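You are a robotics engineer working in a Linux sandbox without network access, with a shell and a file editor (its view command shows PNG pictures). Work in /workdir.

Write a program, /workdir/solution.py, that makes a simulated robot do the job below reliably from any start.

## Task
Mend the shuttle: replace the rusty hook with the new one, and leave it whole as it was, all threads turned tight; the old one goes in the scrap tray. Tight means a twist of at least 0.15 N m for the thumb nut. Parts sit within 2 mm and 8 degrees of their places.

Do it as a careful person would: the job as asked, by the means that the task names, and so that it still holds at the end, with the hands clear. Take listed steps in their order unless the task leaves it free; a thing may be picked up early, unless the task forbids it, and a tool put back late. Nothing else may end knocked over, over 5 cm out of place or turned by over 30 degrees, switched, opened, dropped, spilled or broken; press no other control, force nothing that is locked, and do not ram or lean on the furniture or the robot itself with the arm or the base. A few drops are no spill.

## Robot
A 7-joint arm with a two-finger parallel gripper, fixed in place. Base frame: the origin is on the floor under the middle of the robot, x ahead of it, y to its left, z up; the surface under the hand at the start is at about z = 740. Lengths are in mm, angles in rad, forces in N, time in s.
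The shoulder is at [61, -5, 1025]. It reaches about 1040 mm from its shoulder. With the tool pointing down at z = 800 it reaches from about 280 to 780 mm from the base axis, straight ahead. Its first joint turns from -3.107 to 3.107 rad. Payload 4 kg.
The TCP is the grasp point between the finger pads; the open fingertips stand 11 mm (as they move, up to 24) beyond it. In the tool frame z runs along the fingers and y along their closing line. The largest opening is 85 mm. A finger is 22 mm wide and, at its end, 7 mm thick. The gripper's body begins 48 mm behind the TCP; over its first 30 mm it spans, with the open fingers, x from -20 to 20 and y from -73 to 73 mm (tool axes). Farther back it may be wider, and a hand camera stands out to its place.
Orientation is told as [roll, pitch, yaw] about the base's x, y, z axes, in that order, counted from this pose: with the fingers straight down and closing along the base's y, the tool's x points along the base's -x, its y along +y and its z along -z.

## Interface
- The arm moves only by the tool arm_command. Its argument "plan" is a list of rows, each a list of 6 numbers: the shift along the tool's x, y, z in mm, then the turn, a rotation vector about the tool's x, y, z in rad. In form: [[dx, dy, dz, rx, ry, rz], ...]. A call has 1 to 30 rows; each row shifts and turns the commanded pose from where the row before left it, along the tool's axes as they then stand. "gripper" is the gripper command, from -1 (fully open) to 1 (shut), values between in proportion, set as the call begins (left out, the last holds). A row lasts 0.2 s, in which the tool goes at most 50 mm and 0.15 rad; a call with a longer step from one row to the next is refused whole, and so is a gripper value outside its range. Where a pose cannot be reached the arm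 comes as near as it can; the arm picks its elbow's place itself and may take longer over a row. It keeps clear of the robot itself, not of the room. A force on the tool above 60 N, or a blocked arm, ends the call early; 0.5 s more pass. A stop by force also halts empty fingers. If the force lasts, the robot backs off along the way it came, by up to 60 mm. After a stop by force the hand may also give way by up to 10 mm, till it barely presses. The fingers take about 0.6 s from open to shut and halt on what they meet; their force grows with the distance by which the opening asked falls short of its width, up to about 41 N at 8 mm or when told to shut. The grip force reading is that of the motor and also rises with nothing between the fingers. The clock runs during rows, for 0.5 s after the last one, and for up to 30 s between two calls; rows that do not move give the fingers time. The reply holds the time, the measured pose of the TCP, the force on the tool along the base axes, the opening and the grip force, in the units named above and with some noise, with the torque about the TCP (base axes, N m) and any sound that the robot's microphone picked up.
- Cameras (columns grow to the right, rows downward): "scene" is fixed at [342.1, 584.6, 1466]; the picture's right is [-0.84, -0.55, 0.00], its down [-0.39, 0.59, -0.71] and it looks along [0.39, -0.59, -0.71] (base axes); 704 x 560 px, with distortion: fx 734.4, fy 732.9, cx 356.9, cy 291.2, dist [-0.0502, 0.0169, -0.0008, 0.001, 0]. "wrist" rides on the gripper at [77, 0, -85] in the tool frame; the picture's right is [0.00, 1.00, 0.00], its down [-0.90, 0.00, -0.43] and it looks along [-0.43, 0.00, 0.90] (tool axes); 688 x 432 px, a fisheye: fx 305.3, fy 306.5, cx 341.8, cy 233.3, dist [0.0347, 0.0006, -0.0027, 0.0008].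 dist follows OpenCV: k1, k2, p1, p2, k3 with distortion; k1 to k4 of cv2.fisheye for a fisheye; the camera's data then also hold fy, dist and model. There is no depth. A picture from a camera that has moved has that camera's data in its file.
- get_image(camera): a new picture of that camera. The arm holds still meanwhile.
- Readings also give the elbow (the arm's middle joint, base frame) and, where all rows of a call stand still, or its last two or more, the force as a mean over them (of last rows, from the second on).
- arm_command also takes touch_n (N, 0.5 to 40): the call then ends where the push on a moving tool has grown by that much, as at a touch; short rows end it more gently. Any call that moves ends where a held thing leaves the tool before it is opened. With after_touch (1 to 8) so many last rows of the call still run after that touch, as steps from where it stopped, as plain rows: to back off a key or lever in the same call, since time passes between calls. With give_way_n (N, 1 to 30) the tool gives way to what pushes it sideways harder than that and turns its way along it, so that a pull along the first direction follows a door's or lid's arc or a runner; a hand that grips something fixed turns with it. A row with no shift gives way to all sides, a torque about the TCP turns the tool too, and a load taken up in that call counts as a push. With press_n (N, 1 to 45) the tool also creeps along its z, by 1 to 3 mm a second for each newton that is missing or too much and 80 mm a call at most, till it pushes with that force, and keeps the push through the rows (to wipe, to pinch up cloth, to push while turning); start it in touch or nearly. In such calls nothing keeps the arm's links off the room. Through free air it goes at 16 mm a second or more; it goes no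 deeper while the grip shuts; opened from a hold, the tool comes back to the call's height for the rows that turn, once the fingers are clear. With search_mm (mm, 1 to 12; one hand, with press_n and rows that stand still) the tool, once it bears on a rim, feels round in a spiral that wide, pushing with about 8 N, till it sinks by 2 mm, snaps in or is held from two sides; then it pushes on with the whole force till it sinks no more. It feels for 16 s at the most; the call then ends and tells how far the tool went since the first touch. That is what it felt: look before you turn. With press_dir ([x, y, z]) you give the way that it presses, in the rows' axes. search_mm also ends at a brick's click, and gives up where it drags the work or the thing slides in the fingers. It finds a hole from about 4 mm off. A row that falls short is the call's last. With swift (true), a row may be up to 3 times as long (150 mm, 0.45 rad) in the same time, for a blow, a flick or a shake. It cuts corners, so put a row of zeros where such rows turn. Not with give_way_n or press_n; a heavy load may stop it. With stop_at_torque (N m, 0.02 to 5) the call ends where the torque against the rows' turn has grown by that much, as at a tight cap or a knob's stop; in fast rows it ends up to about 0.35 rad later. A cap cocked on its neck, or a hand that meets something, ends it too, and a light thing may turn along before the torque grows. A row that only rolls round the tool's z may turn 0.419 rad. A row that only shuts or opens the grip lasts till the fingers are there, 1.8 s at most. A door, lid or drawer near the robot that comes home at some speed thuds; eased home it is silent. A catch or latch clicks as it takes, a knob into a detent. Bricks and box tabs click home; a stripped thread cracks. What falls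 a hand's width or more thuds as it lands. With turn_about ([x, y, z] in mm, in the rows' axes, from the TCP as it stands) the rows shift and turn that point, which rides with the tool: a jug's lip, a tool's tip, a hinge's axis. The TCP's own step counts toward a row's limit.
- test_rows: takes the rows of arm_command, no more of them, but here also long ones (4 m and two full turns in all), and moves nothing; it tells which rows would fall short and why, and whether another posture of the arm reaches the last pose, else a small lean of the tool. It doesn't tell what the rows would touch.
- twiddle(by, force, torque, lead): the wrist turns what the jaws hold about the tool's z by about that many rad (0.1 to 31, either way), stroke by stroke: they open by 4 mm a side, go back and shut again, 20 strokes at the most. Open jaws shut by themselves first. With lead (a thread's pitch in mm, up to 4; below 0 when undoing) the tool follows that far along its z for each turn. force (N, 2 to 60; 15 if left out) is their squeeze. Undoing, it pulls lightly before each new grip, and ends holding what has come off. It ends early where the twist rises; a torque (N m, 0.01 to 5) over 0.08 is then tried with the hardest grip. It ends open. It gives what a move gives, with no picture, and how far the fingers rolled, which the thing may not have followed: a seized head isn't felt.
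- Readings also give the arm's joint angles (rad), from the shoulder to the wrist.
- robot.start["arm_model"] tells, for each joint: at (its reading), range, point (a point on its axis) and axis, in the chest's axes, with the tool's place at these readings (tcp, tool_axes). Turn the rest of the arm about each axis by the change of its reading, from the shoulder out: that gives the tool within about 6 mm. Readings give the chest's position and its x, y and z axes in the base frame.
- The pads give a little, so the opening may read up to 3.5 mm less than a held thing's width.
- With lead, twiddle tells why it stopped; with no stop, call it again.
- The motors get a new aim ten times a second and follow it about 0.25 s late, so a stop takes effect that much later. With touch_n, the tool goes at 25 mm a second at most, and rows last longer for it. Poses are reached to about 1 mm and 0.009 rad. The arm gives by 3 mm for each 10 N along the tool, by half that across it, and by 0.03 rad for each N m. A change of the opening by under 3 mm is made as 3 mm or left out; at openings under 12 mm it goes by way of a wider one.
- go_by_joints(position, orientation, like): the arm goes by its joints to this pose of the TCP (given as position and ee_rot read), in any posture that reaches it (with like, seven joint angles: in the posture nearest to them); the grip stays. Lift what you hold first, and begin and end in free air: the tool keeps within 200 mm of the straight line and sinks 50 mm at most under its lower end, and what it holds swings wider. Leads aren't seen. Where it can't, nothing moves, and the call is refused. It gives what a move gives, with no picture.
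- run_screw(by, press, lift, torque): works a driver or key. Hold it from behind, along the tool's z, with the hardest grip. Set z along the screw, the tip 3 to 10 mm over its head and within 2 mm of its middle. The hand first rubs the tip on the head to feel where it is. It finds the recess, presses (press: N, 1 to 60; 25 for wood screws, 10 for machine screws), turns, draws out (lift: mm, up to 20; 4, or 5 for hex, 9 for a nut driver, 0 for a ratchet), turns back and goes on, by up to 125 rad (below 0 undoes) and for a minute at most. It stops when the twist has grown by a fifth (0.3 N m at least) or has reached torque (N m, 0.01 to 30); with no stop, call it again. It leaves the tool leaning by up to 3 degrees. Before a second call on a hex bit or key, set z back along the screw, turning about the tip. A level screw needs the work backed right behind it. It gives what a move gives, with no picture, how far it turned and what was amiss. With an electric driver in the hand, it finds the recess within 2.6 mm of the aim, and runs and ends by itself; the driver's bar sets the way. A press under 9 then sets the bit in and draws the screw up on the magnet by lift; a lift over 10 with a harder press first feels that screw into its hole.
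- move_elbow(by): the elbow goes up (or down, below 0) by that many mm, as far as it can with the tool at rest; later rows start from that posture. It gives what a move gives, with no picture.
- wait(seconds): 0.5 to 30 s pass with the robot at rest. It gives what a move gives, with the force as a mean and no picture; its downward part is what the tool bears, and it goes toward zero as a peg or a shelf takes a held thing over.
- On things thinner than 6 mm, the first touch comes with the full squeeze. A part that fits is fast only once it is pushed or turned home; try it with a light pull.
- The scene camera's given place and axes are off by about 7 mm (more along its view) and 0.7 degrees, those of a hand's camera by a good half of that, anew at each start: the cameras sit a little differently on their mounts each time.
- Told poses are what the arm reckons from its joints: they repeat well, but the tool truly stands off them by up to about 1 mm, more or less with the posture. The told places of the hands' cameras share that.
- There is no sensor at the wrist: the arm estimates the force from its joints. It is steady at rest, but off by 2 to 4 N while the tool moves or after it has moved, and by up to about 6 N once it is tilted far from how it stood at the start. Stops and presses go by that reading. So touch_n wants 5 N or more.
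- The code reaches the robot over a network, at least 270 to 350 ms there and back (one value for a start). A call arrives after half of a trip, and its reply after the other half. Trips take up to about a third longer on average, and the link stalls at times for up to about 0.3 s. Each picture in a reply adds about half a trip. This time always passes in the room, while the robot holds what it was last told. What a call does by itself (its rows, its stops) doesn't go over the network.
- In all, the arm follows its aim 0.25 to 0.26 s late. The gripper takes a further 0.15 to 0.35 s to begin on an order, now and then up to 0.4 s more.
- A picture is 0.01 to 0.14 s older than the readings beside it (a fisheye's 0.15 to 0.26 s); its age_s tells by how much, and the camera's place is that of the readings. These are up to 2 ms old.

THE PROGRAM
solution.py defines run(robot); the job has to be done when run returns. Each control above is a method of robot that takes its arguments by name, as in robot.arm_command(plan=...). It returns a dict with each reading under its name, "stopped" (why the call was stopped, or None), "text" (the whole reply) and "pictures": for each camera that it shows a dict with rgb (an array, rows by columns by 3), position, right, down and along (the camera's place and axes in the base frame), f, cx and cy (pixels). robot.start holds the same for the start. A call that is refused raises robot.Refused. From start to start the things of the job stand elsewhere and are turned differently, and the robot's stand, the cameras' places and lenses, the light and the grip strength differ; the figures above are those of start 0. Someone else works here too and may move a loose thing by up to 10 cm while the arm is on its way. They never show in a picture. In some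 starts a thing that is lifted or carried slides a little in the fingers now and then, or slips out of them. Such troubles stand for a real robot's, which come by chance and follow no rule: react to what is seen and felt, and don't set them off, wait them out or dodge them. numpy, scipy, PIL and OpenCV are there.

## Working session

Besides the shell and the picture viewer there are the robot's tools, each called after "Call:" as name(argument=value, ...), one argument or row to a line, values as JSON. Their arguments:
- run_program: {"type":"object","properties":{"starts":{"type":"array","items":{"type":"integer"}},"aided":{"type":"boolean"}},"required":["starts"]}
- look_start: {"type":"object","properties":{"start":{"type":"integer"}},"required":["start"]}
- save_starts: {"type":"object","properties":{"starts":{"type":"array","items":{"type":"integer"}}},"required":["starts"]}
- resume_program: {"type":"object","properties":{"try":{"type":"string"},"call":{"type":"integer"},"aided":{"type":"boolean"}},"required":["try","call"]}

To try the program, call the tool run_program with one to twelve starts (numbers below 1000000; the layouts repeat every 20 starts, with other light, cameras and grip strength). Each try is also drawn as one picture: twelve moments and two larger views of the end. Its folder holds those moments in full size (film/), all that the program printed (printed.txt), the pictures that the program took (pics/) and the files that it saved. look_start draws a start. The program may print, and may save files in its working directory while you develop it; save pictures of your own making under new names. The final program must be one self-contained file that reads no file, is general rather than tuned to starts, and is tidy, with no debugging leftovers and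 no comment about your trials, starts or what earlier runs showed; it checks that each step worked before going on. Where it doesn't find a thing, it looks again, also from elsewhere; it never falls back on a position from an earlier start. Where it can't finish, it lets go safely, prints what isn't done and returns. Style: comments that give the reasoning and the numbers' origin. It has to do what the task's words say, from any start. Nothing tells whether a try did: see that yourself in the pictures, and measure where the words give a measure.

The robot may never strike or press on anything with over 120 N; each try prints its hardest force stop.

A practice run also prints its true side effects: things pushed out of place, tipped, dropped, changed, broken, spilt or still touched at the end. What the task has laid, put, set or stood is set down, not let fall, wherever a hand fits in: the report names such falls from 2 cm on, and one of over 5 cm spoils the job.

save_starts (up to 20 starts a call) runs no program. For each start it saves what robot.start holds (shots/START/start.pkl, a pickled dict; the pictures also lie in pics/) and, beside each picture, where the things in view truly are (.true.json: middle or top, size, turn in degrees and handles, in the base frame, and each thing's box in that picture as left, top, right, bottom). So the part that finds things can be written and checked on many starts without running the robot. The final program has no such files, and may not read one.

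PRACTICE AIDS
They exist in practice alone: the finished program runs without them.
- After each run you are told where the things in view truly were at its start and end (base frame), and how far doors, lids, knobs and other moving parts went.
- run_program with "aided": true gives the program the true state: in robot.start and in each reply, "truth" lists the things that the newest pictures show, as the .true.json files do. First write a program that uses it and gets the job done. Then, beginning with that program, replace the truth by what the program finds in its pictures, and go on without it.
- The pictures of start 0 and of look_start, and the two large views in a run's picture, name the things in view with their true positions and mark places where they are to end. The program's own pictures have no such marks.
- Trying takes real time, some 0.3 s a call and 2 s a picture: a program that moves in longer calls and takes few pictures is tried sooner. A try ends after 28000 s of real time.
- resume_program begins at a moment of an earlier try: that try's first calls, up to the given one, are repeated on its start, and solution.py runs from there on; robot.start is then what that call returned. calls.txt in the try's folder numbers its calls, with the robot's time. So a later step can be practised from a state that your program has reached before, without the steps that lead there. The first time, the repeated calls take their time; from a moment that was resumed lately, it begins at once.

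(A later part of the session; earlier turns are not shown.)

```bash
cd /workdir && ls dev dev/src runs | head -120 && wc -l dev/src/*.py solution.py && cat dev/x3.py && cat dev/make.py
```

```text
dev:
ba.py
ba1.py
base.py
cal011.pk
cases.py
fix1.npy
harness.py
lg.sh
make.py
mont.py
src
src_v20
stats.py
t1.py
t10.py
t11.py
t2.py
t3.py
t4.py
t5.py
t6.py
t7.py
t8.py
t9.py
tv.py
vis0.py
x1.py
x2.py
x3.py

dev/src:
a_geom.py
b_shapes.py
c_vision.py
d_arm.py
e_job.py

runs:
002_start2
003_start1
004_start1
005_start1
006_start1
007_start1
008_start1
009_start1
010_start0
010_start10
010_start13
010_start14
010_start17
010_start19
010_start2
010_start23
010_start26
010_start4
010_start5
010_start8
011_start0
011_start10
011_start11
011_start12
011_start15
011_start16
011_start18
011_start2
011_start3
011_start6
011_start7
011_start9
012_start0
012_start1
012_start10
012_start2
013_start0
013_start1
013_start10
013_start2
014_start0
015_start1
016_start20
016_start21
016_start22
016_start24
016_start25
016_start27
016_start28
016_start29
016_start30
016_start31
016_start32
016_start33
017_start22
017_start27
018_start41
018_start42
018_start44
018_start45
018_start47
018_start49
018_start51
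018_start52
019_start34
019_start35
020_start36
020_start37
020_start38
020_start39
020_start40
020_start43
020_start46
020_start48
020_start50
020_start53
020_start54
020_start55
021_start56
021_start57
    84 dev/src/a_geom.py
    91 dev/src/b_shapes.py
   241 dev/src/c_vision.py
   113 dev/src/d_arm.py
   684 dev/src/e_job.py
  1345 solution.py
  2558 total

_shift = Job.shift; _persist = Job.persist; _arm = {}
def _p(self, step, part):
    if 'rng' not in _arm: _arm['rng'] = np.random.default_rng(int(abs(self.arm.camera.error[0]) * 1e4))
    _arm['on'] = _arm['rng'].random() < (PNUT if part in self.nuts else POTHER)
    return _persist(self, step, part)
def _s(self, *poses, step=20.0):
    if len(poses) > 4 and _arm.get('on'):
        rng = _arm['rng']; part = self.held
        fine = self.arm.path([p @ inv(self.hold) for p in poses], 4.0)
        loc = [abs(place_of(inv(self.race) @ h @ self.hold)[:2]) for h in fine]
        ks = [k for k, (x, y) in enumerate(loc) if x < 68 and y < 92 and (x > 15 or y > 30) and 2 < k < len(fine) - 6]
        if ks:
            _arm['on'] = False
            k = rng.choice(ks)
            self.arm.follow(fine[:k - 1][::-4][::-1])
            self.arm.follow([fine[k - 2], fine[k], fine[k + 2], fine[k + 5]], rest=3, gripper=1 - 2 * (part.width + 14) / 85)
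            part.pose = level(fine[k + 3] @ self.hold); part.pose[2, 3] = self.mat
            self.held, part.upset = None, True
            L('EXP drop', part.name, 'at', place_of(inv(self.race) @ part.pose))
            raise Trouble('test drop of ' + part.name)
    return _shift(self, *poses, step=step)
Job.shift = _s; Job.persist = _p
PNUT, POTHER = 0.6, 0.5
import sys,glob
# usage: make.py final | make.py [upto=N] [state=path] [extra=file]
src=''.join(open(f).read() for f in sorted(glob.glob('/workdir/dev/src/*.py')))
if sys.argv[1:]!=['final']:
    o=dict(a.split('=') for a in sys.argv[1:])
    src+='\nUPTO = %s\nSTATE = %r\n'%(o.get('upto'), open(o['state'],'rb').read() if 'state' in o else None)
    if 'extra' in o: src+=open(o['extra']).read()
    src+=open('/workdir/dev/harness.py').read()
open('/workdir/solution.py','w').write(src); compile(src,'s','exec'); print(len(src.split('\n')),'lines')
```

```bash
cd /workdir && cat dev/src/e_job.py
```

```text
# ---------------------------------------------------------------- the job

@dataclass(eq=False)
class Part:
    name: str
    shape: Shape
    seat: np.ndarray    # its place in the race's frame
    grip: tuple         # the TCP in the part's frame: the tips end 3 mm or so over what is below
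    width: float        # between the pads
    height: float
    meets: float        # how far above its seat it first meets pin, stud or rim
    leeway: float       # how far round from square the fingers may take it
    warmth: tuple       # range of its colour, see Job.warmth
    underside: Shape = None
    pose: np.ndarray = None
    upset: bool = False     # it may no longer stand upright


STEEL, BRASS, RUST = (-9, 0.35), (0.15, 9), (0.35, 9)
MAT_OVER_TABLE = 13.0
LEVELS = (0, -MAT_OVER_TABLE, 7, 15, 28, 38)    # mat, table, stand or tray, plate, the race's seats
LOOK_HEIGHT, LOOK_BACK = 88.0, 35.0     # from here the tips clear the race and hide little
SURVEY = [(640, 30), (520, 30), (560, 260), (560, -200), (400, 30)]
# Steps aside and turns of the hand that put the camera above a place and then all round it.
SIDES = [(0, 0, 0), (-40, 145, 0), (80, 72, 0), (80, -72, 0), (-40, -145, 0), (-125, -30, -1.5), (-125, 30, 1.5)]
SEEN = 0.5                              # things that are there match by 0.6 to 0.95

# Free ground beside and before the race, in its frame. The far side may be out of reach.
MAT_SPOTS = [(-5, 120), (-58, 120), (-58, -112), (-58, -205), (-58, -260), (-5, -215), (45, 120),
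             (45, -112), (-5, -270), (90, 120), (90, -112)]
TABLE_SPOTS = [(-142, 0), (-142, -150), (-142, 150), (-210, 0), (-210, -150), (-210, 150)]

# The bores have about 0.5 mm of play. Misses are felt for on a sunflower's spiral, out to 1.5 mm.
PECKS = [0.4 * np.sqrt(k) * np.array([np.cos(2.4 * k), np.sin(2.4 * k), np.sin(1.7 * k) / np.sqrt(k or 1)])
         for k in range(15)]

# Near the ground the hand may pitch this far before its body, or its camera, would touch.
CAMERA_UP, CAMERA_DOWN = np.radians([-60, 20])

SWING = 2.75            # of the wrist, whose last joint ends at 3.05 either way
PITCH = 0.8             # of the studs' thread
THREAD = 5.0            # a nut runs on this much of it, and rests loose that far above its seat
TWIST, TIGHT = 0.25, 0.17   # N m: tightened to, and checked for; 0.15 is asked


class Job:
    def __init__(self, robot):
        self.arm = Arm(robot)
        self.holder = Part("bobbin holder", HOLDER, TOP_SEAT, (0, 0, 31.5), 24.4, 16, 13, 0.5, STEEL, HOLDER_UNDERSIDE)
        self.nuts = [Part("thumb nut", NUT, seat, (0, 0, 27), 24, 14, 9, 1.6, BRASS, NUT_UNDERSIDE) for seat in NUT_SEATS]
        # The cover tapers out of a grip across its body, so it is taken by its two lugs.
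        self.cover = Part("race cover", COVER, TOP_SEAT, (23.5, 0, 30.8), 14.7, 15, 14, 0, None)
        self.bobbin = Part("bobbin", BOBBIN, TOP_SEAT, (0, 0, 27.5), 20.4, 12, 11, 1.6, STEEL)
        # The hooks are taken by the pin.
        self.rusty_hook = Part("rusty hook", HOOK, HOOK_SEAT, (0, 0, 32), 5.2, 17, 6, 1.0, RUST, HOOK_UNDERSIDE)
        self.new_hook = Part("new hook", HOOK, HOOK_SEAT, (0, 0, 32), 5.2, 17, 6, 1.0, STEEL, HOOK_UNDERSIDE)
        self.tray = Part("scrap tray", TRAY, None, None, None, 22, None, None, None)
        self.built_in = [self.holder, *self.nuts, self.cover, self.bobbin, self.rusty_hook]
        self.parts = [*self.built_in, self.new_hook]
        self.things = [*self.parts, self.tray]
        self.race = None
        self.plate = None   # where its plate's edge seems to be: light and shade shift it by 0.7
        self.mat_colour = None
        self.held = None    # the part in the hand
        self.hold = None    # its pose in the hand frame

    @property
    def mat(self):
        return self.race[2, 3]

    def is_seated(self, part):
        """Whether a part was last seen in its seat, or just above it; a nut fits either stud."""
        return any(apart(part.pose, self.race @ seat) < 4
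                   for seat in (NUT_SEATS if part in self.nuts else [part.seat]))

    # ------------------------------------------------------------ finding things

    def look(self, at, height=LOOK_HEIGHT, yaw=None):
        """Take a picture of a place from above, with the fingers a little short of it."""
        yaw = yaw_of(self.race) if yaw is None else yaw
        hand = frame(*at[:2, 3], self.mat + height, yaw) @ frame(-LOOK_BACK)
        while not reaches(hand):
            hand[:2, 3] += 0.02 * ([500, 0] - hand[:2, 3])
        self.travel(hand)
        return self.arm.view()

    def way_up(self):
        """The pose straight above, where the fingers clear everything; none if they do already."""
        rise = self.mat + LOOK_HEIGHT - self.arm.aim[2, 3]
        return [raised(self.arm.aim, rise)] if rise > 3 else []

    def travel(self, hand):
        """Go up and over with the empty hand."""
        self.arm.move(*self.way_up(), hand)

    def set_fingers(self, opening):
        """Open or shut the empty hand where it can catch nothing."""
        for above in self.way_up():
            self.arm.move(above)
        self.arm.grip(opening)

    def find_race(self):
        """Survey the table for the race, which stands at about the table's height of 740."""
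        for x, y in SURVEY:
            self.arm.unfold((x, y, 1010))
            race = see_race(self.arm.view(), frame(x, y, 750), 320)
            if race is not None:
                return race
        raise Trouble("the shuttle race is nowhere to be seen")

    def set_up(self):
        """Find the race, learn the camera's error on it, and find the new hook and the tray."""
        self.race = self.find_race()
        # Turning the hand shows the camera's shift, other heights its tilt, side steps its twist.
        views, poses = [], []
        for side, height, turn in ((90, 170, 0), (0, 150, 1.5), (0, 105, 1.5), (0, 105, 0),
                                   (0, 105, -1.5), (0, 150, -1.5), (-90, 170, 0)):
            view = self.look(self.race @ frame(0, side), height, yaw_of(self.race) + turn)
            pose = see_race(view, self.race, 110, turn=30)
            if pose is not None:
                views.append(view)
                poses.append(pose)
                self.race = poses[0]
        if len(views) < 5:
            raise Trouble("the race could not be seen from all round")
        camera = self.arm.camera
        race = calibrate(camera, views, poses)
        if np.median([view.match(WHOLE_RACE, race) for view in views]) < 0.4:
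            raise Trouble("the race does not look as expected")
        self.race = max((race, race @ frame(yaw=np.pi)),
                        key=lambda pose: sum(view.match(HOLDER_ARM, pose @ TOP_SEAT) for view in views))
        # A touch on a nut gives the true height, which the pictures leave open.
        error = self.feel_top(self.nuts[0], doubt=20)
        self.race = raised(self.race, error)
        camera.error[2] += error
        ground = np.vstack([line((-70, -100), (70, -100), 0, 5), line((-70, 100), (70, 100), 0, 5)])
        self.mat_colour = views[-1].colour(carried(self.race, ground[:, :3]))
        for part in self.built_in:
            part.pose = self.race @ part.seat
        self.plate = inv(self.race) @ fit([self.look(self.race)], RACE, self.race)
        for thing in (self.new_hook, self.tray):
            sightings = [(view.match(thing.shape, pose), pose) for view in (views[0], views[-1])
                         for pose in self.spot(thing, view, view.hand @ frame(LOOK_BACK), 160)]
            if sightings:
                thing.pose = max(sightings, key=lambda sighting: sighting[0])[1]
            elif not self.find(thing):
                raise Trouble(f"the {thing.name} is nowhere to be seen")

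    def feel_top(self, nut, doubt):
        """Touch a nut with the shut fingertips; gives how far it stands above its seat."""
        hand = raised(self.race @ nut.seat, nut.height + tip_length(0))
        self.travel(raised(hand, doubt))
        self.arm.grip(0)
        error = self.arm.feel(raised(hand, -doubt)) - doubt
        self.arm.move(raised(self.arm.aim, 15))
        return error

    def has_colour(self, part, view, pose):
        """Whether a part's face is as much redder than the grey mat as it should be."""
        colour = view.colour(carried(pose, part.shape.features[0][:, :3] * [0.75, 0.75, 1]))
        red, _, blue = (colour + 8) / (self.mat_colour + 8)
        glares = part.warmth is BRASS and colour[0] > 240
        return part.warmth is None or glares or part.warmth[0] < np.log(red / blue) < part.warmth[1]

    def is_another(self, part, pose):
        """Whether another part is known to be there. In the race they sit one above the other."""
        return any(other is not part and other.pose is not None and apart(other.pose, pose) < 8
                   and (other.shape is part.shape or not self.is_seated(other))
                   for other in self.parts if part in self.parts)

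    def passes(self, part, view, pose, need=SEEN):
        """Whether this is the part: by its edges, its colour and its place."""
        return (view.match(part.shape, pose) > need and self.has_colour(part, view, pose)
                and not self.is_another(part, pose))

    def spot(self, part, view, near, within, need=SEEN):
        """Where a view shows the part upright, best first, on any of the levels that it may be on."""
        shape = part.shape
        poses = [fit([view], shape, guess, rise=1) for rise in LEVELS for guess in
                 view.guesses(shape, np.r_[near[:2, 3], self.mat + rise + shape.face], within, shape.turns(), 4)]
        return sorted((pose for pose in poses if self.passes(part, view, pose, need)),
                      key=lambda pose: -view.match(shape, pose))

    def look_for(self, part, near):
        """Look closely at a place for the part; gives the view if it is there or near by."""
        for _ in range(2):
            view = self.look(near, LOOK_HEIGHT + 40 * (part is self.tray))
            pose = fit([view], part.shape, near)
            if not self.passes(part, view, pose, need=SEEN - 0.1):
                pose = next(iter(self.spot(part, view, near, 110)), None)
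            if pose is None:
                return None
            part.pose = pose
            if apart(pose, near) < 25:
                return view
            near = pose
        return None

    def places(self, thing):
        """Places all over the bench, from where a thing was last seen outward."""
        places = [self.race @ frame(x, y) for x in (0, -150, 110, -300) for y in (0, -170, 170, -340, 340)]
        return sorted(places, key=lambda place: apart(place, self.race if thing.pose is None else thing.pose))

    def find(self, thing):
        """Look for an upright thing over the whole bench, from higher up; gives whether it was seen."""
        return any(self.look_for(thing, pose) for place in self.places(thing)
                   for pose in self.spot(thing, self.look(place, 170), place, 150, need=0.35)[:2])

    def look_round(self, part, near):
        """Look at a place from all sides for a part in any attitude; gives whether it was seen."""
        self.set_fingers(0)
        views = [self.look(frame(x, y) @ near, 100, turn) for x, y, turn in SIDES]
        best = enough = 0.4
        for view, rise in zip(views, cycle((15, 35, 0))):
            for shape in filter(None, (part.shape, part.underside)):
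                for match, pose in sightings(view, views, shape, np.r_[near[:2, 3], self.mat + rise]):
                    if (match > best and not self.is_another(part, pose)
                            and sum(self.has_colour(part, other, pose) for other in views) > 1):
                        best, part.pose = match, pose
            if best > 0.55:
                break
        return best > enough

    def track_down(self, part):
        """Find a part that has fallen or been moved, in whatever way it lies."""
        if not (self.look_round(part, part.pose) or self.find(part)
                or any(self.look_round(part, place) for place in self.places(part)[:6])):
            raise Trouble(f"the {part.name} is nowhere to be seen")
        part.upset = False

    def locate_race(self):
        """Follow the race, which stands loose on the mat, with the parts that sit in it."""
        view = self.look(self.race)
        plate = fit([view], RACE, self.race @ self.plate)
        if view.match(RACE, plate) < 0.45:
            view = self.look(self.race, 150)
            turns = [frame(yaw=yaw_of(self.race)) @ turn for turn in RACE.turns()]
            guesses = view.guesses(RACE, carried(self.race, [0, 0, RACE.face]), 130, turns, 4)
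            plate = max([plate, *(fit([view], RACE, guess) for guess in guesses)],
                        key=lambda pose: view.match(RACE, pose))
            view = self.look(plate, yaw=yaw_of(plate))
            plate = fit([view], RACE, plate)
            if view.match(RACE, plate) < 0.35:
                raise Trouble("the shuttle race is out of sight")
        race = plate @ inv(self.plate)
        # One picture scatters by 0.3 mm, so less than 0.8 at either stud is not taken for a move.
        if max(apart(race @ seat, self.race @ seat) for seat in NUT_SEATS) > 0.8:
            for part in filter(self.is_seated, self.parts):
                part.pose = race @ inv(self.race) @ part.pose
            self.race = race

    def race_stands(self, view):
        """Whether a view from close by shows the race about where it was."""
        pose = fit([view], RACE, self.race)
        return view.match(RACE, pose) > 0.3 and apart(pose, self.race) < 2

    # ------------------------------------------------------------ taking, carrying, setting down

    def room(self, points, but):
        """How far each point is from the race and the loose things, but for one."""
        boxes = [(self.race, RACE.box)] + [(thing.pose, thing.shape.box) for thing in self.things
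                                           if thing is not but and thing.pose is not None]
        return np.min([norm(np.maximum(abs(carried(inv(level(pose)), points)[:, :2]) - box, 0), axis=1)
                       for pose, box in boxes], axis=0)

    def crowding(self, hand, width, part):
        """The share of the opened fingers' ends that would come down on something else."""
        ends = np.vstack([patch(11, 5) + [0, side * (width / 2 + 10), -24] for side in (1, -1)])
        return np.mean(self.room(carried(hand, ends), part) < 2)

    def grips(self, part):
        """Hand poses for taking an upright part, the least crowded first."""
        pose = frame(*place_of(part.pose), yaw_of(self.race)) if part.shape.round else part.pose
        hands = [pose @ frame(*part.grip, turn) for turn in (0, 0.5, -0.5, 1, -1, 1.55, -1.55)
                 if abs(turn) <= part.leeway]
        return sorted(hands, key=lambda hand: self.crowding(hand, part.width, part))
< truncated lines 277-368 >
...    if reaches(raised(hand, 45)) and reaches(raised(hand, 75)):
                    yield cost, hand, hold, width

    def stand_up(self, part, tried):
        """Take a part as it lies, shunning grips that were tried, and lay it aside; False if it is missed."""
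        def cost(way):
            return way[0] + sum(np.exp(-apart(way[1], old) / 8 - 3 * norm((way[1] - old)[:3, :3]))
                                for old in tried)

        ways = list(self.righting_grips(part))
        if not ways:
            raise Trouble(f"the {part.name} lies out of reach")
        _, hand, hold, width = min(ways, key=cost)
        tried.append(hand)
        part.upset = True
        self.set_fingers(width + 10)
        if not self.approach(hand, 25) or self.arm.feel(hand, step=2) > 9:
            return False
        self.arm.grip(part.width - 9)
        if not 0.6 * width < self.arm.opening < width + 5:
            self.arm.grip(width + 10)
            return False
        self.held, self.hold = part, hold
        self.lay_aside()
        return True

    def on_ground(self, pose):
        """Put a pose at the height of the mat or the table, if it is that near to one."""
        for ground in (self.mat, self.mat - MAT_OVER_TABLE):
            if abs(pose[2, 3] - ground) < 2:
                return raised(pose, ground - pose[2, 3])
        return pose

    def see_hold(self, view, sure=False):
        """The held part's pose in the hand as the view shows it; None if it is not about as it was."""
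        shape, expected = self.held.shape, view.hand @ self.hold
        slack = [1.5, 0.3, 0, 0 if shape.round else 0.1, 0, 0]
        pose = settle([view], shape.edges, lambda change: expected @ frame(*change), slack, (4, 2.5, 1.5))
        shift, turn = (2, 0.2) if sure else (0.6, 0.035)
        if (view.match(shape, pose) > 0.25 and apart(pose, expected) < shift
                and abs(wrap(yaw_of(pose) - yaw_of(expected))) < turn):
            return inv(view.hand) @ pose
        return self.hold if sure else None

    def check_grip(self):
        """Note where the held part is, and whether it is still held."""
        part = self.held
        part.pose = level(self.arm.pose @ self.hold)
        if self.arm.opening < part.width - 3 or "left the tool" in str(self.arm.reading["stopped"]):
            self.held, part.upset = None, True
            part.pose[2, 3] = self.mat + self.is_seated(part) * part.seat[2, 3]
            raise Trouble(f"the {part.name} slipped from the fingers")

    def shift(self, *poses, step=20.0):
        """Move the held part through these poses."""
        try:
            self.arm.move(*[pose @ inv(self.hold) for pose in poses], step=step)
        finally:
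            self.check_grip()

    def carry(self, goal):
        """Carry the held part to a pose, no higher than the things on the way need."""
        part, start = self.held, self.arm.aim @ self.hold
        hand = goal @ inv(self.hold)
        if part.upset or self.arm.is_barred(hand):
            # Wide turns are made high over the race, and the way is gone with the hand upright.
            high = self.mat + LOOK_HEIGHT + 12
            self.draw_out(raised(start, high - self.arm.aim[2, 3]))
            self.shift(frame(*hand[:2, 3], high, yaw_of(hand)) @ self.hold)
            self.shift(raised(goal, high - hand[2, 3]), goal)
            return
        count = int(apart(start, goal) / 20) + 1
        poses = [between(start, goal, i / count) for i in range(count + 1)]
        outline = patch(*part.shape.box)
        # The race's body with its nuts stands 51 high; nothing else is higher than 25.
        near_race = [(abs(carried(inv(self.race) @ pose, outline)[:, :2]) < (43, 76)).all(axis=1).any()
                     for pose in poses]
        poses = [raised(pose, self.mat + (56 if any(near_race[max(i - 1, 0):i + 2]) else 31) - pose[2, 3])
                 for i, pose in enumerate(poses)]
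        if poses[0][2, 3] > start[2, 3] + 3:
            self.draw_out(poses[0])
        self.shift(*poses, goal)

    def draw_out(self, goal):
        """Lift the held part off its pin or studs, gently in case it binds."""
        part = self.held
        for _ in range(3):
            short = -self.arm.feel(goal @ inv(self.hold), step=4)
            self.check_grip()
            if short < 3:
                return
        self.arm.feel(raised(self.arm.aim, -30))
        self.release()
        raise Trouble(f"the {part.name} does not come off")

    def set_down(self, pose):
        """Lower the held part till it stands, and let go; gives False if it meets something early."""
        if self.arm.feel(raised(pose, -4) @ inv(self.hold)) > 4 + 8:
            self.check_grip()
            return False
        part = self.held
        self.release()
        part.pose = pose
        return True

    def release(self):
        self.check_grip()
        part, self.held = self.held, None
        self.arm.grip(self.arm.opening + 12)
        self.arm.move(raised(self.arm.aim, part.height + 6), step=10)

    def is_bare(self, view, pose, shape):
        """Whether the view shows no edges on the ground that a shape would take up."""
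        dx, dy, clear = view.slopes(place_of(pose), 75, 1.0)
        x, y = np.meshgrid(np.arange(-75, 76), np.arange(-75, 76), indexing="ij")
        inside = abs(np.stack([x, y], -1) @ pose[:2, :2]) < np.add(shape.box, 6)
        return np.sum((np.sqrt((dx * dx + dy * dy).sum(2)) > 20) & clear & inside.all(2)) < 20

    def lay_aside(self):
        """Set the held part down on the nearest free spot."""
        part = self.held
        spots = [self.race @ frame(x, y, -MAT_OVER_TABLE) for x, y in TABLE_SPOTS]
        if part is not self.cover:
            spots = [self.race @ frame(x, y) for x, y in MAT_SPOTS] + spots
        # A leaning hand needs room too, and may have to come from another side.
        body = carried(inv(self.hold), np.array(list(product([0], (-50, 0, 50), (50, 90)))))
        ground = np.vstack([patch(*np.maximum(part.shape.box, (12, 26))), body[body[:, 2] < 65]])
        # Stopping short of the spot keeps the held part out of the way of the look at it.
        back = 22 + 1.4 * part.shape.box[0] + 30 * np.sin(tilt_of(self.hold))
        for spot in (spot @ frame(yaw=turn) for turn in (0, 1.57, -1.57, 3.14) for spot in spots):
            hand = raised(spot @ inv(self.hold), 35)
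            short = level(hand) @ frame(-back) @ inv(level(hand))
            if (self.room(carried(spot, ground), part).min() < 6 or abs(yaw_of(hand)) > 2.3
                    or not all(map(reaches, (hand, short @ hand, raised(short @ level(hand), 40))))):
                continue
            self.carry(short @ raised(spot, 31))
            if not self.is_bare(self.arm.view(), spot, part.shape):
                continue
            self.shift(raised(spot, 31), raised(spot, 12))
            if self.set_down(spot):
                return
        raise Trouble(f"there is no free spot for the {part.name}")

    # ------------------------------------------------------------ fitting parts

    def seat_of(self, part):
        """A part's seat; bobbin and holder go where the hook's pin really stands."""
        seat = self.race @ part.seat
        if part in (self.bobbin, self.holder) and apart(seat, self.new_hook.pose) < 2:
            seat[:2, 3] = self.new_hook.pose[:2, 3]
        return seat

    def insert(self, part, rests=0.0):
        """Lower the held part onto its pin or studs and let go, once its height shows that it is on.

        Gives False, with the part still held, if it has slid in the fingers or will not go on.
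        """
        for _ in range(3):
            self.carry(raised(self.seat_of(part), part.meets + 4))
            view = self.arm.view()
            hold = self.see_hold(view)
            if hold is None:
                return False
            self.hold = hold
            if not self.race_stands(view):
                self.locate_race()
                continue
            seat = raised(self.seat_of(part), rests)
            for count, (x, y, aside) in enumerate(PECKS):
                goal = frame(x, y) @ seat @ frame(yaw=aside / max(part.shape.box))
                over = raised(goal, part.meets - rests + 2)
                self.shift(over)
                # The height is known to about 0.3; the holder's arm, off its notch, stands 1 high.
                if self.arm.feel(raised(goal, -3) @ inv(self.hold)) - 3 < 0.6 + 0.06 * count:
                    self.release()
                    part.pose = goal
                    return True
                self.arm.follow([raised(self.arm.aim, (over - self.arm.pose @ self.hold)[2, 3])])
            break
        return False

    def check_seat(self, part):
        """Make sure by a close look that a part is in its seat, well within 2 mm and 8 degrees."""
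        seat = self.race @ part.seat
        view = self.look(seat)
        pose = fit([view], part.shape, self.seat_of(part))
        if not self.passes(part, view, pose, need=0.35):
            raise Trouble(f"the {part.name} does not show in its seat")
        part.pose = pose
        askew = 0 if part.shape.round else abs(wrap(yaw_of(pose) - yaw_of(seat)))
        if apart(pose, seat) > 1.7 or askew > np.radians(5):
            raise Trouble(f"the {part.name} sits askew")

    def spin(self, nut, way):
        """Run a nut up (way 1) or down (-1) its thread, by long strokes of the wrist.

        Going up it gets a good half turn to spare. Going down it is held lightly, and is left
        that much short of its seat, since the race might turn along.
        """
        angle = 2 * np.pi * (THREAD / PITCH + 0.6 * way)
        strokes = int(angle / (2 * SWING)) + 1
        stroke, height = way * angle / strokes, self.arm.pose[2, 3]
        back = aside = -self.arm.wrist_angle - stroke / 2
        for done in range(strokes):
            self.arm.grip(nut.width + 10)
            self.arm.roll(back, rise=height + way * THREAD * done / strokes - self.arm.pose[2, 3])
            self.arm.grip(nut.width - (9 if way > 0 else 4))
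            self.arm.roll(stroke)
            back = -stroke
        self.arm.grip(nut.width + 10)
        self.arm.roll(-stroke - aside)
        self.arm.aim[2, 3] = self.arm.pose[2, 3]

    def screw_down(self, nut):
        """Run down a nut that rests on its stud; make sure that it is tight and right down."""
        self.arm.feel(raised(self.race @ nut.seat, THREAD) @ frame(*nut.grip), step=3)
        self.spin(nut, -1)
        nut.pose = self.race @ nut.seat
        # A weak grip may slip short of the first twist; the second has to be reached.
        self.arm.control("twiddle", by=8, lead=PITCH, torque=TWIST)
        tight = any("rose to the torque" in str(self.arm.control("twiddle", by=4, lead=PITCH, torque=TIGHT))
                    for _ in range(3))
        self.arm.move(raised(self.arm.aim, 22), step=10)
        if self.feel_top(nut, doubt=10) > 1.5 or not tight:
            raise Trouble("the thumb nut has not run down tight")

    # ------------------------------------------------------------ the steps

    def persist(self, step, part):
        """Try a step till it has worked. Each attempt begins empty-handed, from what is seen then."""
        for attempts_left in range(7, -1, -1):
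            try:
                if self.held:
                    self.lay_aside()
                return step(part)
            except Trouble as trouble:
                if not attempts_left:
                    raise
                print(f"Trying again: {trouble}.")

    def take(self, part):
        """Get a part into the hand, free of its thread if it has one."""
        self.pick(part)
        if part in self.nuts and self.is_seated(part):
            self.held = None
            self.spin(part, 1)
            part.pose[2, 3] = self.mat + part.seat[2, 3] + THREAD
            self.pick(part)

    def take_off(self, part):
        self.take(part)
        self.lay_aside()

    def is_scrapped(self, hook):
        """Whether the hook is seen to lie flat on the tray's floor."""
        if not (self.look_for(self.tray, self.tray.pose) or self.find(self.tray)):
            raise Trouble("the scrap tray is nowhere to be seen")
        if hook.upset or not self.look_for(hook, hook.pose):
            self.track_down(hook)
        x, y, z = place_of(inv(self.tray.pose) @ hook.pose)
        hook.upset = tilt_of(hook.pose) > 0.12
        return abs(x) < 27 and abs(y) < 37 and z < 10 and not hook.upset

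    def scrap(self, hook):
        if self.is_scrapped(hook):
            return
        self.take(hook)
        # The tray's floor is 4 up. A spot a little toward the robot is within reach.
        toward = (SHOULDER - place_of(self.tray.pose)) * [1, 1, 0]
        spot = frame(*place_of(self.tray.pose) + 12 * toward / norm(toward) + [0, 0, 4], yaw_of(self.race))
        self.carry(raised(spot, 27))
        view = self.arm.view()
        tray = fit([view], TRAY, self.tray.pose)
        if view.match(TRAY, tray) < 0.25 or apart(tray, self.tray.pose) > 5 or not self.set_down(spot):
            raise Trouble("the tray is not where it was")
        if not self.is_scrapped(hook):
            raise Trouble("the rusty hook does not lie in the tray")

    def put_on(self, part):
        self.locate_race()
        self.take(part)
        if not self.insert(part, rests=THREAD if part in self.nuts else 0):
            raise Trouble(f"the {part.name} has slid in the fingers or will not go on")
        if part in self.nuts:
            self.screw_down(part)
        else:
            self.check_seat(part)

    def steps(self):
        """The leaflet's order is hook, bobbin, cover, nuts, holder; stripping goes backward."""
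        return ([(f"take off the {part.name}", self.take_off, part)
                 for part in (self.holder, *self.nuts, self.cover, self.bobbin)]
                + [("lay the rusty hook in the scrap tray", self.scrap, self.rusty_hook)]
                + [(f"fit the {part.name}", self.put_on, part)
                   for part in (self.new_hook, self.bobbin, self.cover, *self.nuts, self.holder)]
                + [("see that the rusty hook is still in the tray", self.scrap, self.rusty_hook)])

    def withdraw(self):
        """Set down whatever is still held and take the hand clear."""
        if self.held is not None:
            self.arm.feel(raised(self.arm.aim, -80))
            self.arm.grip(self.held.width + 12)
        self.arm.follow(self.arm.path([raised(self.arm.aim, 60), frame(-60, 0, 140) @ self.arm.aim], 25))


def run(robot):
    job = Job(robot)
    left = job.steps()
    try:
        job.set_up()
        while left:
            job.persist(*left[0][1:])
            left.pop(0)
        print("The shuttle is mended.")
    except (Trouble, robot.Refused) as trouble:
        print(f"Stopped: {trouble}. Not done: {'; '.join(words for words, _, _ in left)}.")
    job.withdraw()
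```

```bash
cd /workdir && sed -n 275,372p dev/src/e_job.py
```

```text
                 if abs(turn) <= part.leeway]
        return sorted(hands, key=lambda hand: self.crowding(hand, part.width, part))

    @staticmethod
    def leaned(hand):
        """Lean the hand about its tips' lower edge as far as a distant grip needs it."""
        tips = frame(-11, 0, -tip_length(20))
        for lean in np.radians(range(0, 35, 3)):
            for way in (-1, 1):
                pose = raised(hand @ tips @ frame(pitch=way * lean) @ inv(tips), (way > 0) * 22 * np.sin(lean))
                if reaches(raised(pose, 25)):
                    return pose
        raise Trouble("it lies out of reach")

    def pick(self, part):
        """Find a part and shut the fingers on it. One that lies badly is first laid aside upright."""
        tried, foiled = [], False
        for _ in range(12):
            self.set_fingers(part.width + 12)
            was_seated = self.is_seated(part)
            view = None if part.upset else self.look_for(part, part.pose)
            if was_seated and not (view and self.is_seated(part)):
                self.locate_race()
            if view:
                if self.grasp(part, view):
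                    return
                part.upset = foiled = True
            else:
                self.track_down(part)
                # The tilt is seen to about 0.07.
                if tilt_of(part.pose) > 0.12 or (foiled and not self.is_seated(part)):
                    foiled = not self.stand_up(part, tried)
                part.pose = level(part.pose)
        raise Trouble(f"the {part.name} could not be gripped")

    def approach(self, hand, short):
        """Come down along the fingers to this far short of a grip; gives False if they meet something."""
        above = hand @ frame(z=short)
        self.travel(raised(above, max(0, self.mat + LOOK_HEIGHT - above[2, 3])))
        return self.arm.feel(above, step=5) < 3

    def grasp(self, part, first):
        """Shut the fingers on an upright part that a view has just shown; gives whether they hold it."""
        grip = inv(part.pose) @ self.grips(part)[0]
        if not self.approach(self.leaned(part.pose @ grip), part.height + 6):
            return False
        # A last look: it may have been moved meanwhile, and two views give its height.
        second = self.arm.view()
        pose = fit([first, second], part.shape, part.pose, rise=0.3 if self.is_seated(part) else 3)
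        if min(view.match(part.shape, pose) for view in (first, second)) < 0.3:
            return False
        part.pose = self.on_ground(pose)
        if self.arm.feel(self.leaned(part.pose @ grip), step=3) > 2.5:
            return False
        self.arm.grip(part.width - 9)
        if abs(self.arm.opening - part.width) > 2.5:
            self.arm.grip(self.arm.opening + 12)
            return False
        self.held, self.hold = part, inv(self.arm.pose) @ part.pose
        self.hold[1, 3] = 0     # the fingers centre it
        if part.shape.round:
            self.hold = self.hold @ frame(yaw=-yaw_of(self.hold))
        self.hold = self.see_hold(self.arm.view(), sure=True)
        return True

    def righting_grips(self, part):
        """Ways to take a fallen part so that pitching the hand stands it up: cost, hand, hold, width.

        The pitch that is left over, the part tips back by itself, or it takes a second go.
        """
        waist = np.subtract(part.grip, (0, 0, 19))      # 5 mm inside the fingertips
        by_outline = part.width > 20 or tilt_of(part.pose) > 1.4    # and not by its pin or lugs
        for turn, aside in product(np.radians(range(-180, 180, 10)), (0, -6, 6)):
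            square, width = frame(*waist, turn), part.width
            if by_outline:
                x, y, _ = carried(inv(square), part.shape.edges[:, :3]).T
                y = y[abs(x - aside) < 13]
                square, width = square @ frame(y=(y.min() + y.max()) / 2), np.ptp(y)
            elif not part.leeway and abs(np.sin(turn)) > 0.01:
                continue
            x_up, y_up, z_up = (part.pose @ square)[2, :3]
            lean = (np.arctan2(-x_up, z_up) + 2.8) % (2 * np.pi) - 2.8
            for pitch in np.arange(CAMERA_DOWN, -0.62, -0.08):
                hand = part.pose @ square @ frame(pitch=pitch - lean) @ frame(aside, 0, 19)
                release = np.clip(pitch - lean, CAMERA_UP, CAMERA_DOWN)
                left = abs(lean - pitch + release)
                overhang = 0.6 * part.shape.box[0] * np.sin(left)
                hold = inv(raised(square, overhang) @ frame(pitch=release) @ frame(aside, 0, 19))
                # Wanted: little left over, both fingers level, the hand between upright and square
                # to the part, free fingers. With its arm or wide half lowest, a part tips onto its foot.
                cost = (4 * left + 3 * abs(y_up) + pitch ** 2 + 2 * min(abs(pitch - lean), 1) ** 2
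                        + 4 * self.crowding(hand, width, part) + 0.02 * (abs(aside) + width)
                        + 0.1 * abs(yaw_of(hand)) + (left > 1 and not part.shape.round) * abs(turn))
                if reaches(raised(hand, 45)) and reaches(raised(hand, 75)):
                    yield cost, hand, hold, width

    def stand_up(self, part, tried):
        """Take a part as it lies, shunning grips that were tried, and lay it aside; False if it is missed."""
```

```bash
cd /workdir && cat dev/src/a_geom.py dev/src/b_shapes.py dev/src/d_arm.py
```

```text
"""Mend the shuttle: strip the race, scrap the rusty hook, fit the new one and rebuild.

Everything is found with the hand camera, by fitting the parts' edges to its pictures.
Lengths are in mm, angles in rad, forces in N. Poses are 4 x 4 matrices in the base frame.
"""
from dataclasses import dataclass
from itertools import cycle, product

import cv2
import numpy as np
from numpy.linalg import inv, norm
from scipy.spatial.transform import Rotation


class Trouble(Exception):
    """An attempt at a step has failed."""


# ---------------------------------------------------------------- poses

def frame(x=0.0, y=0.0, z=0.0, yaw=0.0, pitch=0.0, roll=0.0):
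    pose = np.eye(4)
    pose[:3, :3] = Rotation.from_euler("xyz", [roll, pitch, yaw]).as_matrix()
    pose[:3, 3] = x, y, z
    return pose


def raised(pose, by):
    return frame(z=by) @ pose


def place_of(pose):
    return pose[:3, 3]


def yaw_of(pose):
    return np.arctan2(pose[1, 0], pose[0, 0])


def tilt_of(pose):
    return np.arccos(np.clip(pose[2, 2], -1, 1))


def level(pose):
    return frame(*place_of(pose), yaw_of(pose))


def apart(a, b):
    """Distance of two poses as seen from above."""
    return norm(a[:2, 3] - b[:2, 3])


def wrap(angle):
    return (angle + np.pi) % (2 * np.pi) - np.pi


def carried(pose, points):
    return points @ pose[:3, :3].T + pose[:3, 3]


def between(a, b, share):
    """The pose that lies this share of the way from a to b."""
    pose = np.eye(4)
    turn = Rotation.from_matrix(a[:3, :3].T @ b[:3, :3]).as_rotvec()
    pose[:3, :3] = a[:3, :3] @ Rotation.from_rotvec(share * turn).as_matrix()
    pose[:3, 3] = a[:3, 3] + share * (b[:3, 3] - a[:3, 3])
    return pose


# The hand frame used here sits at the TCP, with z up the fingers and x toward the hand camera.
# Unturned, it has the camera on the far side, where the wrist is in the middle of its range.
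TO_TOOL = np.array([1.0, -1.0, -1.0])


def hand_pose(reading):
    roll, pitch, yaw = reading["ee_rot"]
    return frame(*reading["position"], yaw, pitch, roll) @ frame(yaw=np.pi)


def tip_length(opening):
    """How far the tips stand beyond the TCP: they swing on 57 mm links, 11 open, 24 shut."""
    return 24.4 - (57.0 - np.sqrt(57.0 ** 2 - (opening / 2 - 5) ** 2))


# ---------------------------------------------------------------- the things' shapes
# Sizes were measured in rectified close-ups. Each thing's frame stands on its foot, on the axis
# of its bore or pin, with x toward the side where the cover has its lugs. An edge is a row of
# points, each with the edge's direction.

def arc(x, y, z, radius, start=0, end=360, gap=1.5):
    count = max(10, int(np.radians(end - start) * radius / gap))
    a = np.radians(start + (np.arange(count) + 0.5) / count * (end - start))
    return np.c_[x + radius * np.cos(a), y + radius * np.sin(a), 0 * a + z,
                 -np.sin(a), np.cos(a), 0 * a]


def line(start, end, z, gap=1.5):
    start, end = np.array([*start, z], float), np.array([*end, z], float)
    count = max(2, int(norm(end - start) / gap))
    share = (np.arange(count)[:, None] + 0.5) / count
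    return np.c_[start + share * (end - start), np.tile((end - start) / norm(end - start), (count, 1))]


def mirrored(*edges):
    """The edges and their images across the x axis."""
    return np.vstack([*edges, np.vstack(edges) * [1, -1, 1, 1, -1, 1]])


def rectangle(x, y, z, corner, gap=1.5):
    return mirrored(line((x, 0), (x, y - corner), z, gap), line((-x, 0), (-x, y - corner), z, gap),
                    line((corner - x, y), (x - corner, y), z, gap))


def patch(x, y):
    """Points all over a level rectangle of these half sizes."""
    return np.array(list(product(np.linspace(-x, x, 7), np.linspace(-y, y, 11), [0])))


def lifted(edges, y, z):
    return edges + [0, y, z, 0, 0, 0]


@dataclass
class Shape:
    features: list      # groups of edges; each group has to show for the thing to count as seen
    face: float         # height of the main face
    box: tuple          # half sizes of the ground that it takes up
    yaws: range         # degrees: the turns worth trying in a search
    side: int = 1       # -1 for an underside

    @property
    def round(self):
        return len(self.yaws) == 1

    @property
    def edges(self):
        return np.vstack(self.features)

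    def turns(self, toward=None):
        """The attitudes to try: level ones, or all in which the face looks toward a direction."""
        leans = [np.eye(4)] if toward is None else [
            frame(yaw=way, pitch=tilt) for tilt in np.radians(range(0, 181, 15))
            for way in np.linspace(0, 2 * np.pi, int(24 * np.sin(tilt)) + 1, endpoint=False)]
        return [lean @ frame(yaw=yaw) for lean in leans for yaw in np.radians(self.yaws)
                if toward is None or self.side * lean[:3, 2] @ toward > 0.55]


NUT = Shape([arc(0, 0, 14, 11.5), arc(0, 0, 14, 3.2, gap=1)], 14, (12, 12), range(1))
BOBBIN = Shape([arc(0, 0, 12, 10.35), arc(0, 0, 12, 3.2, gap=1)], 12, (10, 10), range(1))
HOLDER_ARM = Shape([mirrored(line((13.5, 2.1), (25, 2.1), 13.6))], 13.6, (25, 2), range(0, 360, 10))
HOLDER = Shape([np.vstack([arc(0, 0, 13.6, 12.35, 20, 340), HOLDER_ARM.edges]),
                rectangle(3.2, 9.2, 15.6, 0.5)], 13.6, (22, 13), range(0, 360, 10))
HOOK = Shape([np.vstack([arc(0, 0, 6.2, 21.55, -90, 95), arc(0, 0, 6.2, 13.4, 100, 265),
                         line((0, -14), (0, -21), 6.2)]),
              np.vstack([arc(17.15 * np.cos(a), 17.15 * np.sin(a), 6.2, 1.35)
                         for a in np.radians([-45, 0, 45])])], 6.2, (22, 22), range(0, 360, 10))
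COVER = Shape([mirrored(arc(0, 50, 5, 11.1, 21, 159), line((25.5, 13), (9.8, 54), 5, 3),
                        line((-26.6, 10.4), (-9.8, 54), 5, 3), arc(0, 0, 5, 28.5, 159, 180)),
               np.vstack([arc(0, 0, 5, 17.9, 30, 330, 3), mirrored(arc(0, 50, 5, 3))])], 5, (29, 61), range(0, 360, 5))
NUT_UNDERSIDE = Shape([arc(0, 0, 4.5, 11.4), arc(0, 0, 0.5, 5.8, gap=1), arc(0, 0, 0, 2.8, gap=1)],
                      4.5, NUT.box, NUT.yaws, -1)
HOLDER_UNDERSIDE = Shape([arc(0, 0, 0, 11.8), lifted(HOLDER_ARM.edges, 0, -1.5)], 0, HOLDER.box, HOLDER.yaws, -1)
HOOK_UNDERSIDE = Shape([np.vstack([arc(0, 0, 0, 21.55, -90, 110), arc(0, 0, 0, 13.4, 100, 265)]),
                        np.vstack([line((0, -14), (0, -21), 0, 1), line((-1, 17.2), (-7, 19.3), 0, 1)])],
                       0, HOOK.box, HOOK.yaws, -1)
TRAY = Shape([rectangle(45, 55, 22, 8, 3), rectangle(42, 52, 22, 6, 3)], 22, (45, 55), range(-90, 90, 5))
RACE = Shape([rectangle(49.7, 73.8, 15, 7, 3)], 15, (50, 75), range(-90, 90, 3))

# Seats in the race's frame: the recess floor is 26 up, the body's top 32, the studs 50 out.
HOOK_SEAT, TOP_SEAT = frame(z=26), frame(z=32)
NUT_SEATS = frame(0, 50, 37), frame(0, -50, 37)
WHOLE_RACE = Shape([RACE.edges, lifted(NUT.edges, 50, 37), lifted(NUT.edges, -50, 37),
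                    arc(0, 0, 45.6, 12.35)], 15, RACE.box, RACE.yaws)


# ---------------------------------------------------------------- the arm

STILL = [0.0] * 6
TOUCH = 6.0                                 # the force reading is off by up to 4 N in motion
SHOULDER, WRIST = np.array([60.0, 0.0, 1025.0]), np.array([0.0, 0.0, 318.0])
ARM_LENGTH = 727.0                          # shoulder to wrist is 735 with the elbow straight
FOLDED = 300.0                              # and 245 with the elbow at its other stop


def reaches(hand):
    return FOLDED < norm(carried(hand, WRIST) - SHOULDER) < ARM_LENGTH


class Arm:
    """Moves to absolute poses.

    Rows count from the commanded pose, which is not told. It is kept here as aim, and is drawn
    toward the measured pose after each free move, since a stop leaves it somewhat uncertain.
    """

    def __init__(self, robot):
        self.robot = robot
        self.camera = Camera(robot.start)
        self.reading = robot.start
        self.aim, self.free_moves = self.pose, 0

    @property
    def pose(self):
        return hand_pose(self.reading)

    @property
    def opening(self):
        return self.reading["opening"]

    @property
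    def wrist_angle(self):
        return self.reading["joint angles"][6]

    def control(self, name, **arguments):
        """Call a control that leads the hand by itself; gives why it stopped."""
        self.reading = getattr(self.robot, name)(**arguments)
        self.aim, self.free_moves = self.pose, 0
        return self.reading["stopped"]

    def unfold(self, place):
        """Go by the joints to the unturned pose, elbow up and wrist in mid range."""
        bearing = float(np.arctan2(place[1], place[0] - SHOULDER[0]))
        self.control("go_by_joints", position=[float(v) for v in place], orientation=[0, 0, np.pi],
                     like=[bearing, 0.6, 0, 1.3, 0, 1.25, -bearing])
        self.aim, self.free_moves = frame(*place), 3

    def follow(self, poses, rest=0, **options):
        """Make one row of each pose; gives why the arm stopped short, or None."""
        rows = []
        for start, end in zip([self.aim, *poses], poses):
            step = inv(start) @ end
            turn = Rotation.from_matrix(step[:3, :3]).as_rotvec()
            rows.append([*map(float, place_of(step) * TO_TOOL), *map(float, turn * TO_TOOL)])
        rows += [STILL] * rest
        for first in range(0, len(rows), 30):
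            self.reading = self.robot.arm_command(plan=rows[first:first + 30], **options)
            short = self.reading["stopped"] or ("out of reach" in self.reading["text"] and "out of reach")
            if short:
                self.aim, self.free_moves = self.pose, 0
                return short
        self.aim = poses[-1]
        return None

    def path(self, goals, step):
        """Poses along straight lines, within a row's limit of 0.15 rad."""
        poses = []
        for start, end in zip([self.aim, *goals], goals):
            turn = Rotation.from_matrix(start[:3, :3].T @ end[:3, :3]).magnitude()
            count = int(max(norm(place_of(end - start)) / step, turn / 0.14)) + 1
            poses += [between(start, end, (i + 1) / count) for i in range(count)]
        return poses

    def roll(self, angle, rise=0.0):
        """Turn about the fingers' own axis, which may be done by 0.419 rad a row."""
        shares = np.linspace(0, 1, int(abs(angle) / 0.4) + 2)[1:]
        short = self.follow([self.aim @ frame(z=share * rise, yaw=share * angle) for share in shares])
        if short:
            raise Trouble(f"the wrist did not turn ({short})")

    def is_barred(self, goal):
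        """Whether the short way round to a pose leads past the end of the wrist's last joint."""
        return abs(self.wrist_angle + wrap(yaw_of(goal) - yaw_of(self.aim))) > 3.0

    def move(self, *goals, step=35.0):
        """Go through free air."""
        if self.is_barred(goals[-1]):
            self.roll(-self.wrist_angle)
        short = self.follow(self.path(goals, step), rest=2)
        if short:
            raise Trouble(f"the arm did not get there ({short})")
        # The hand rests up to 1 mm off its aim; more than that means the aim is not what it seemed.
        self.free_moves = 1 if norm(place_of(self.aim - self.pose)) > 2 else self.free_moves + 1
        self.aim = between(self.aim, self.pose, 1 / min(self.free_moves, 6))

    def feel(self, goal, step=1.5):
        """Go on till the hand touches something; gives how far it stands above the goal then."""
        self.follow(self.path([goal], step), touch_n=TOUCH)
        return self.pose[2, 3] - goal[2, 3]

    def grip(self, opening):
        command = float(np.clip(1 - 2 * opening / 85, -1, 1))
        self.reading = self.robot.arm_command(plan=[STILL], gripper=command)

    def view(self):
        picture = self.robot.get_image(camera="wrist")["pictures"]["wrist"]
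        return View(self.camera, picture, self.reading["position"], self.opening)
```

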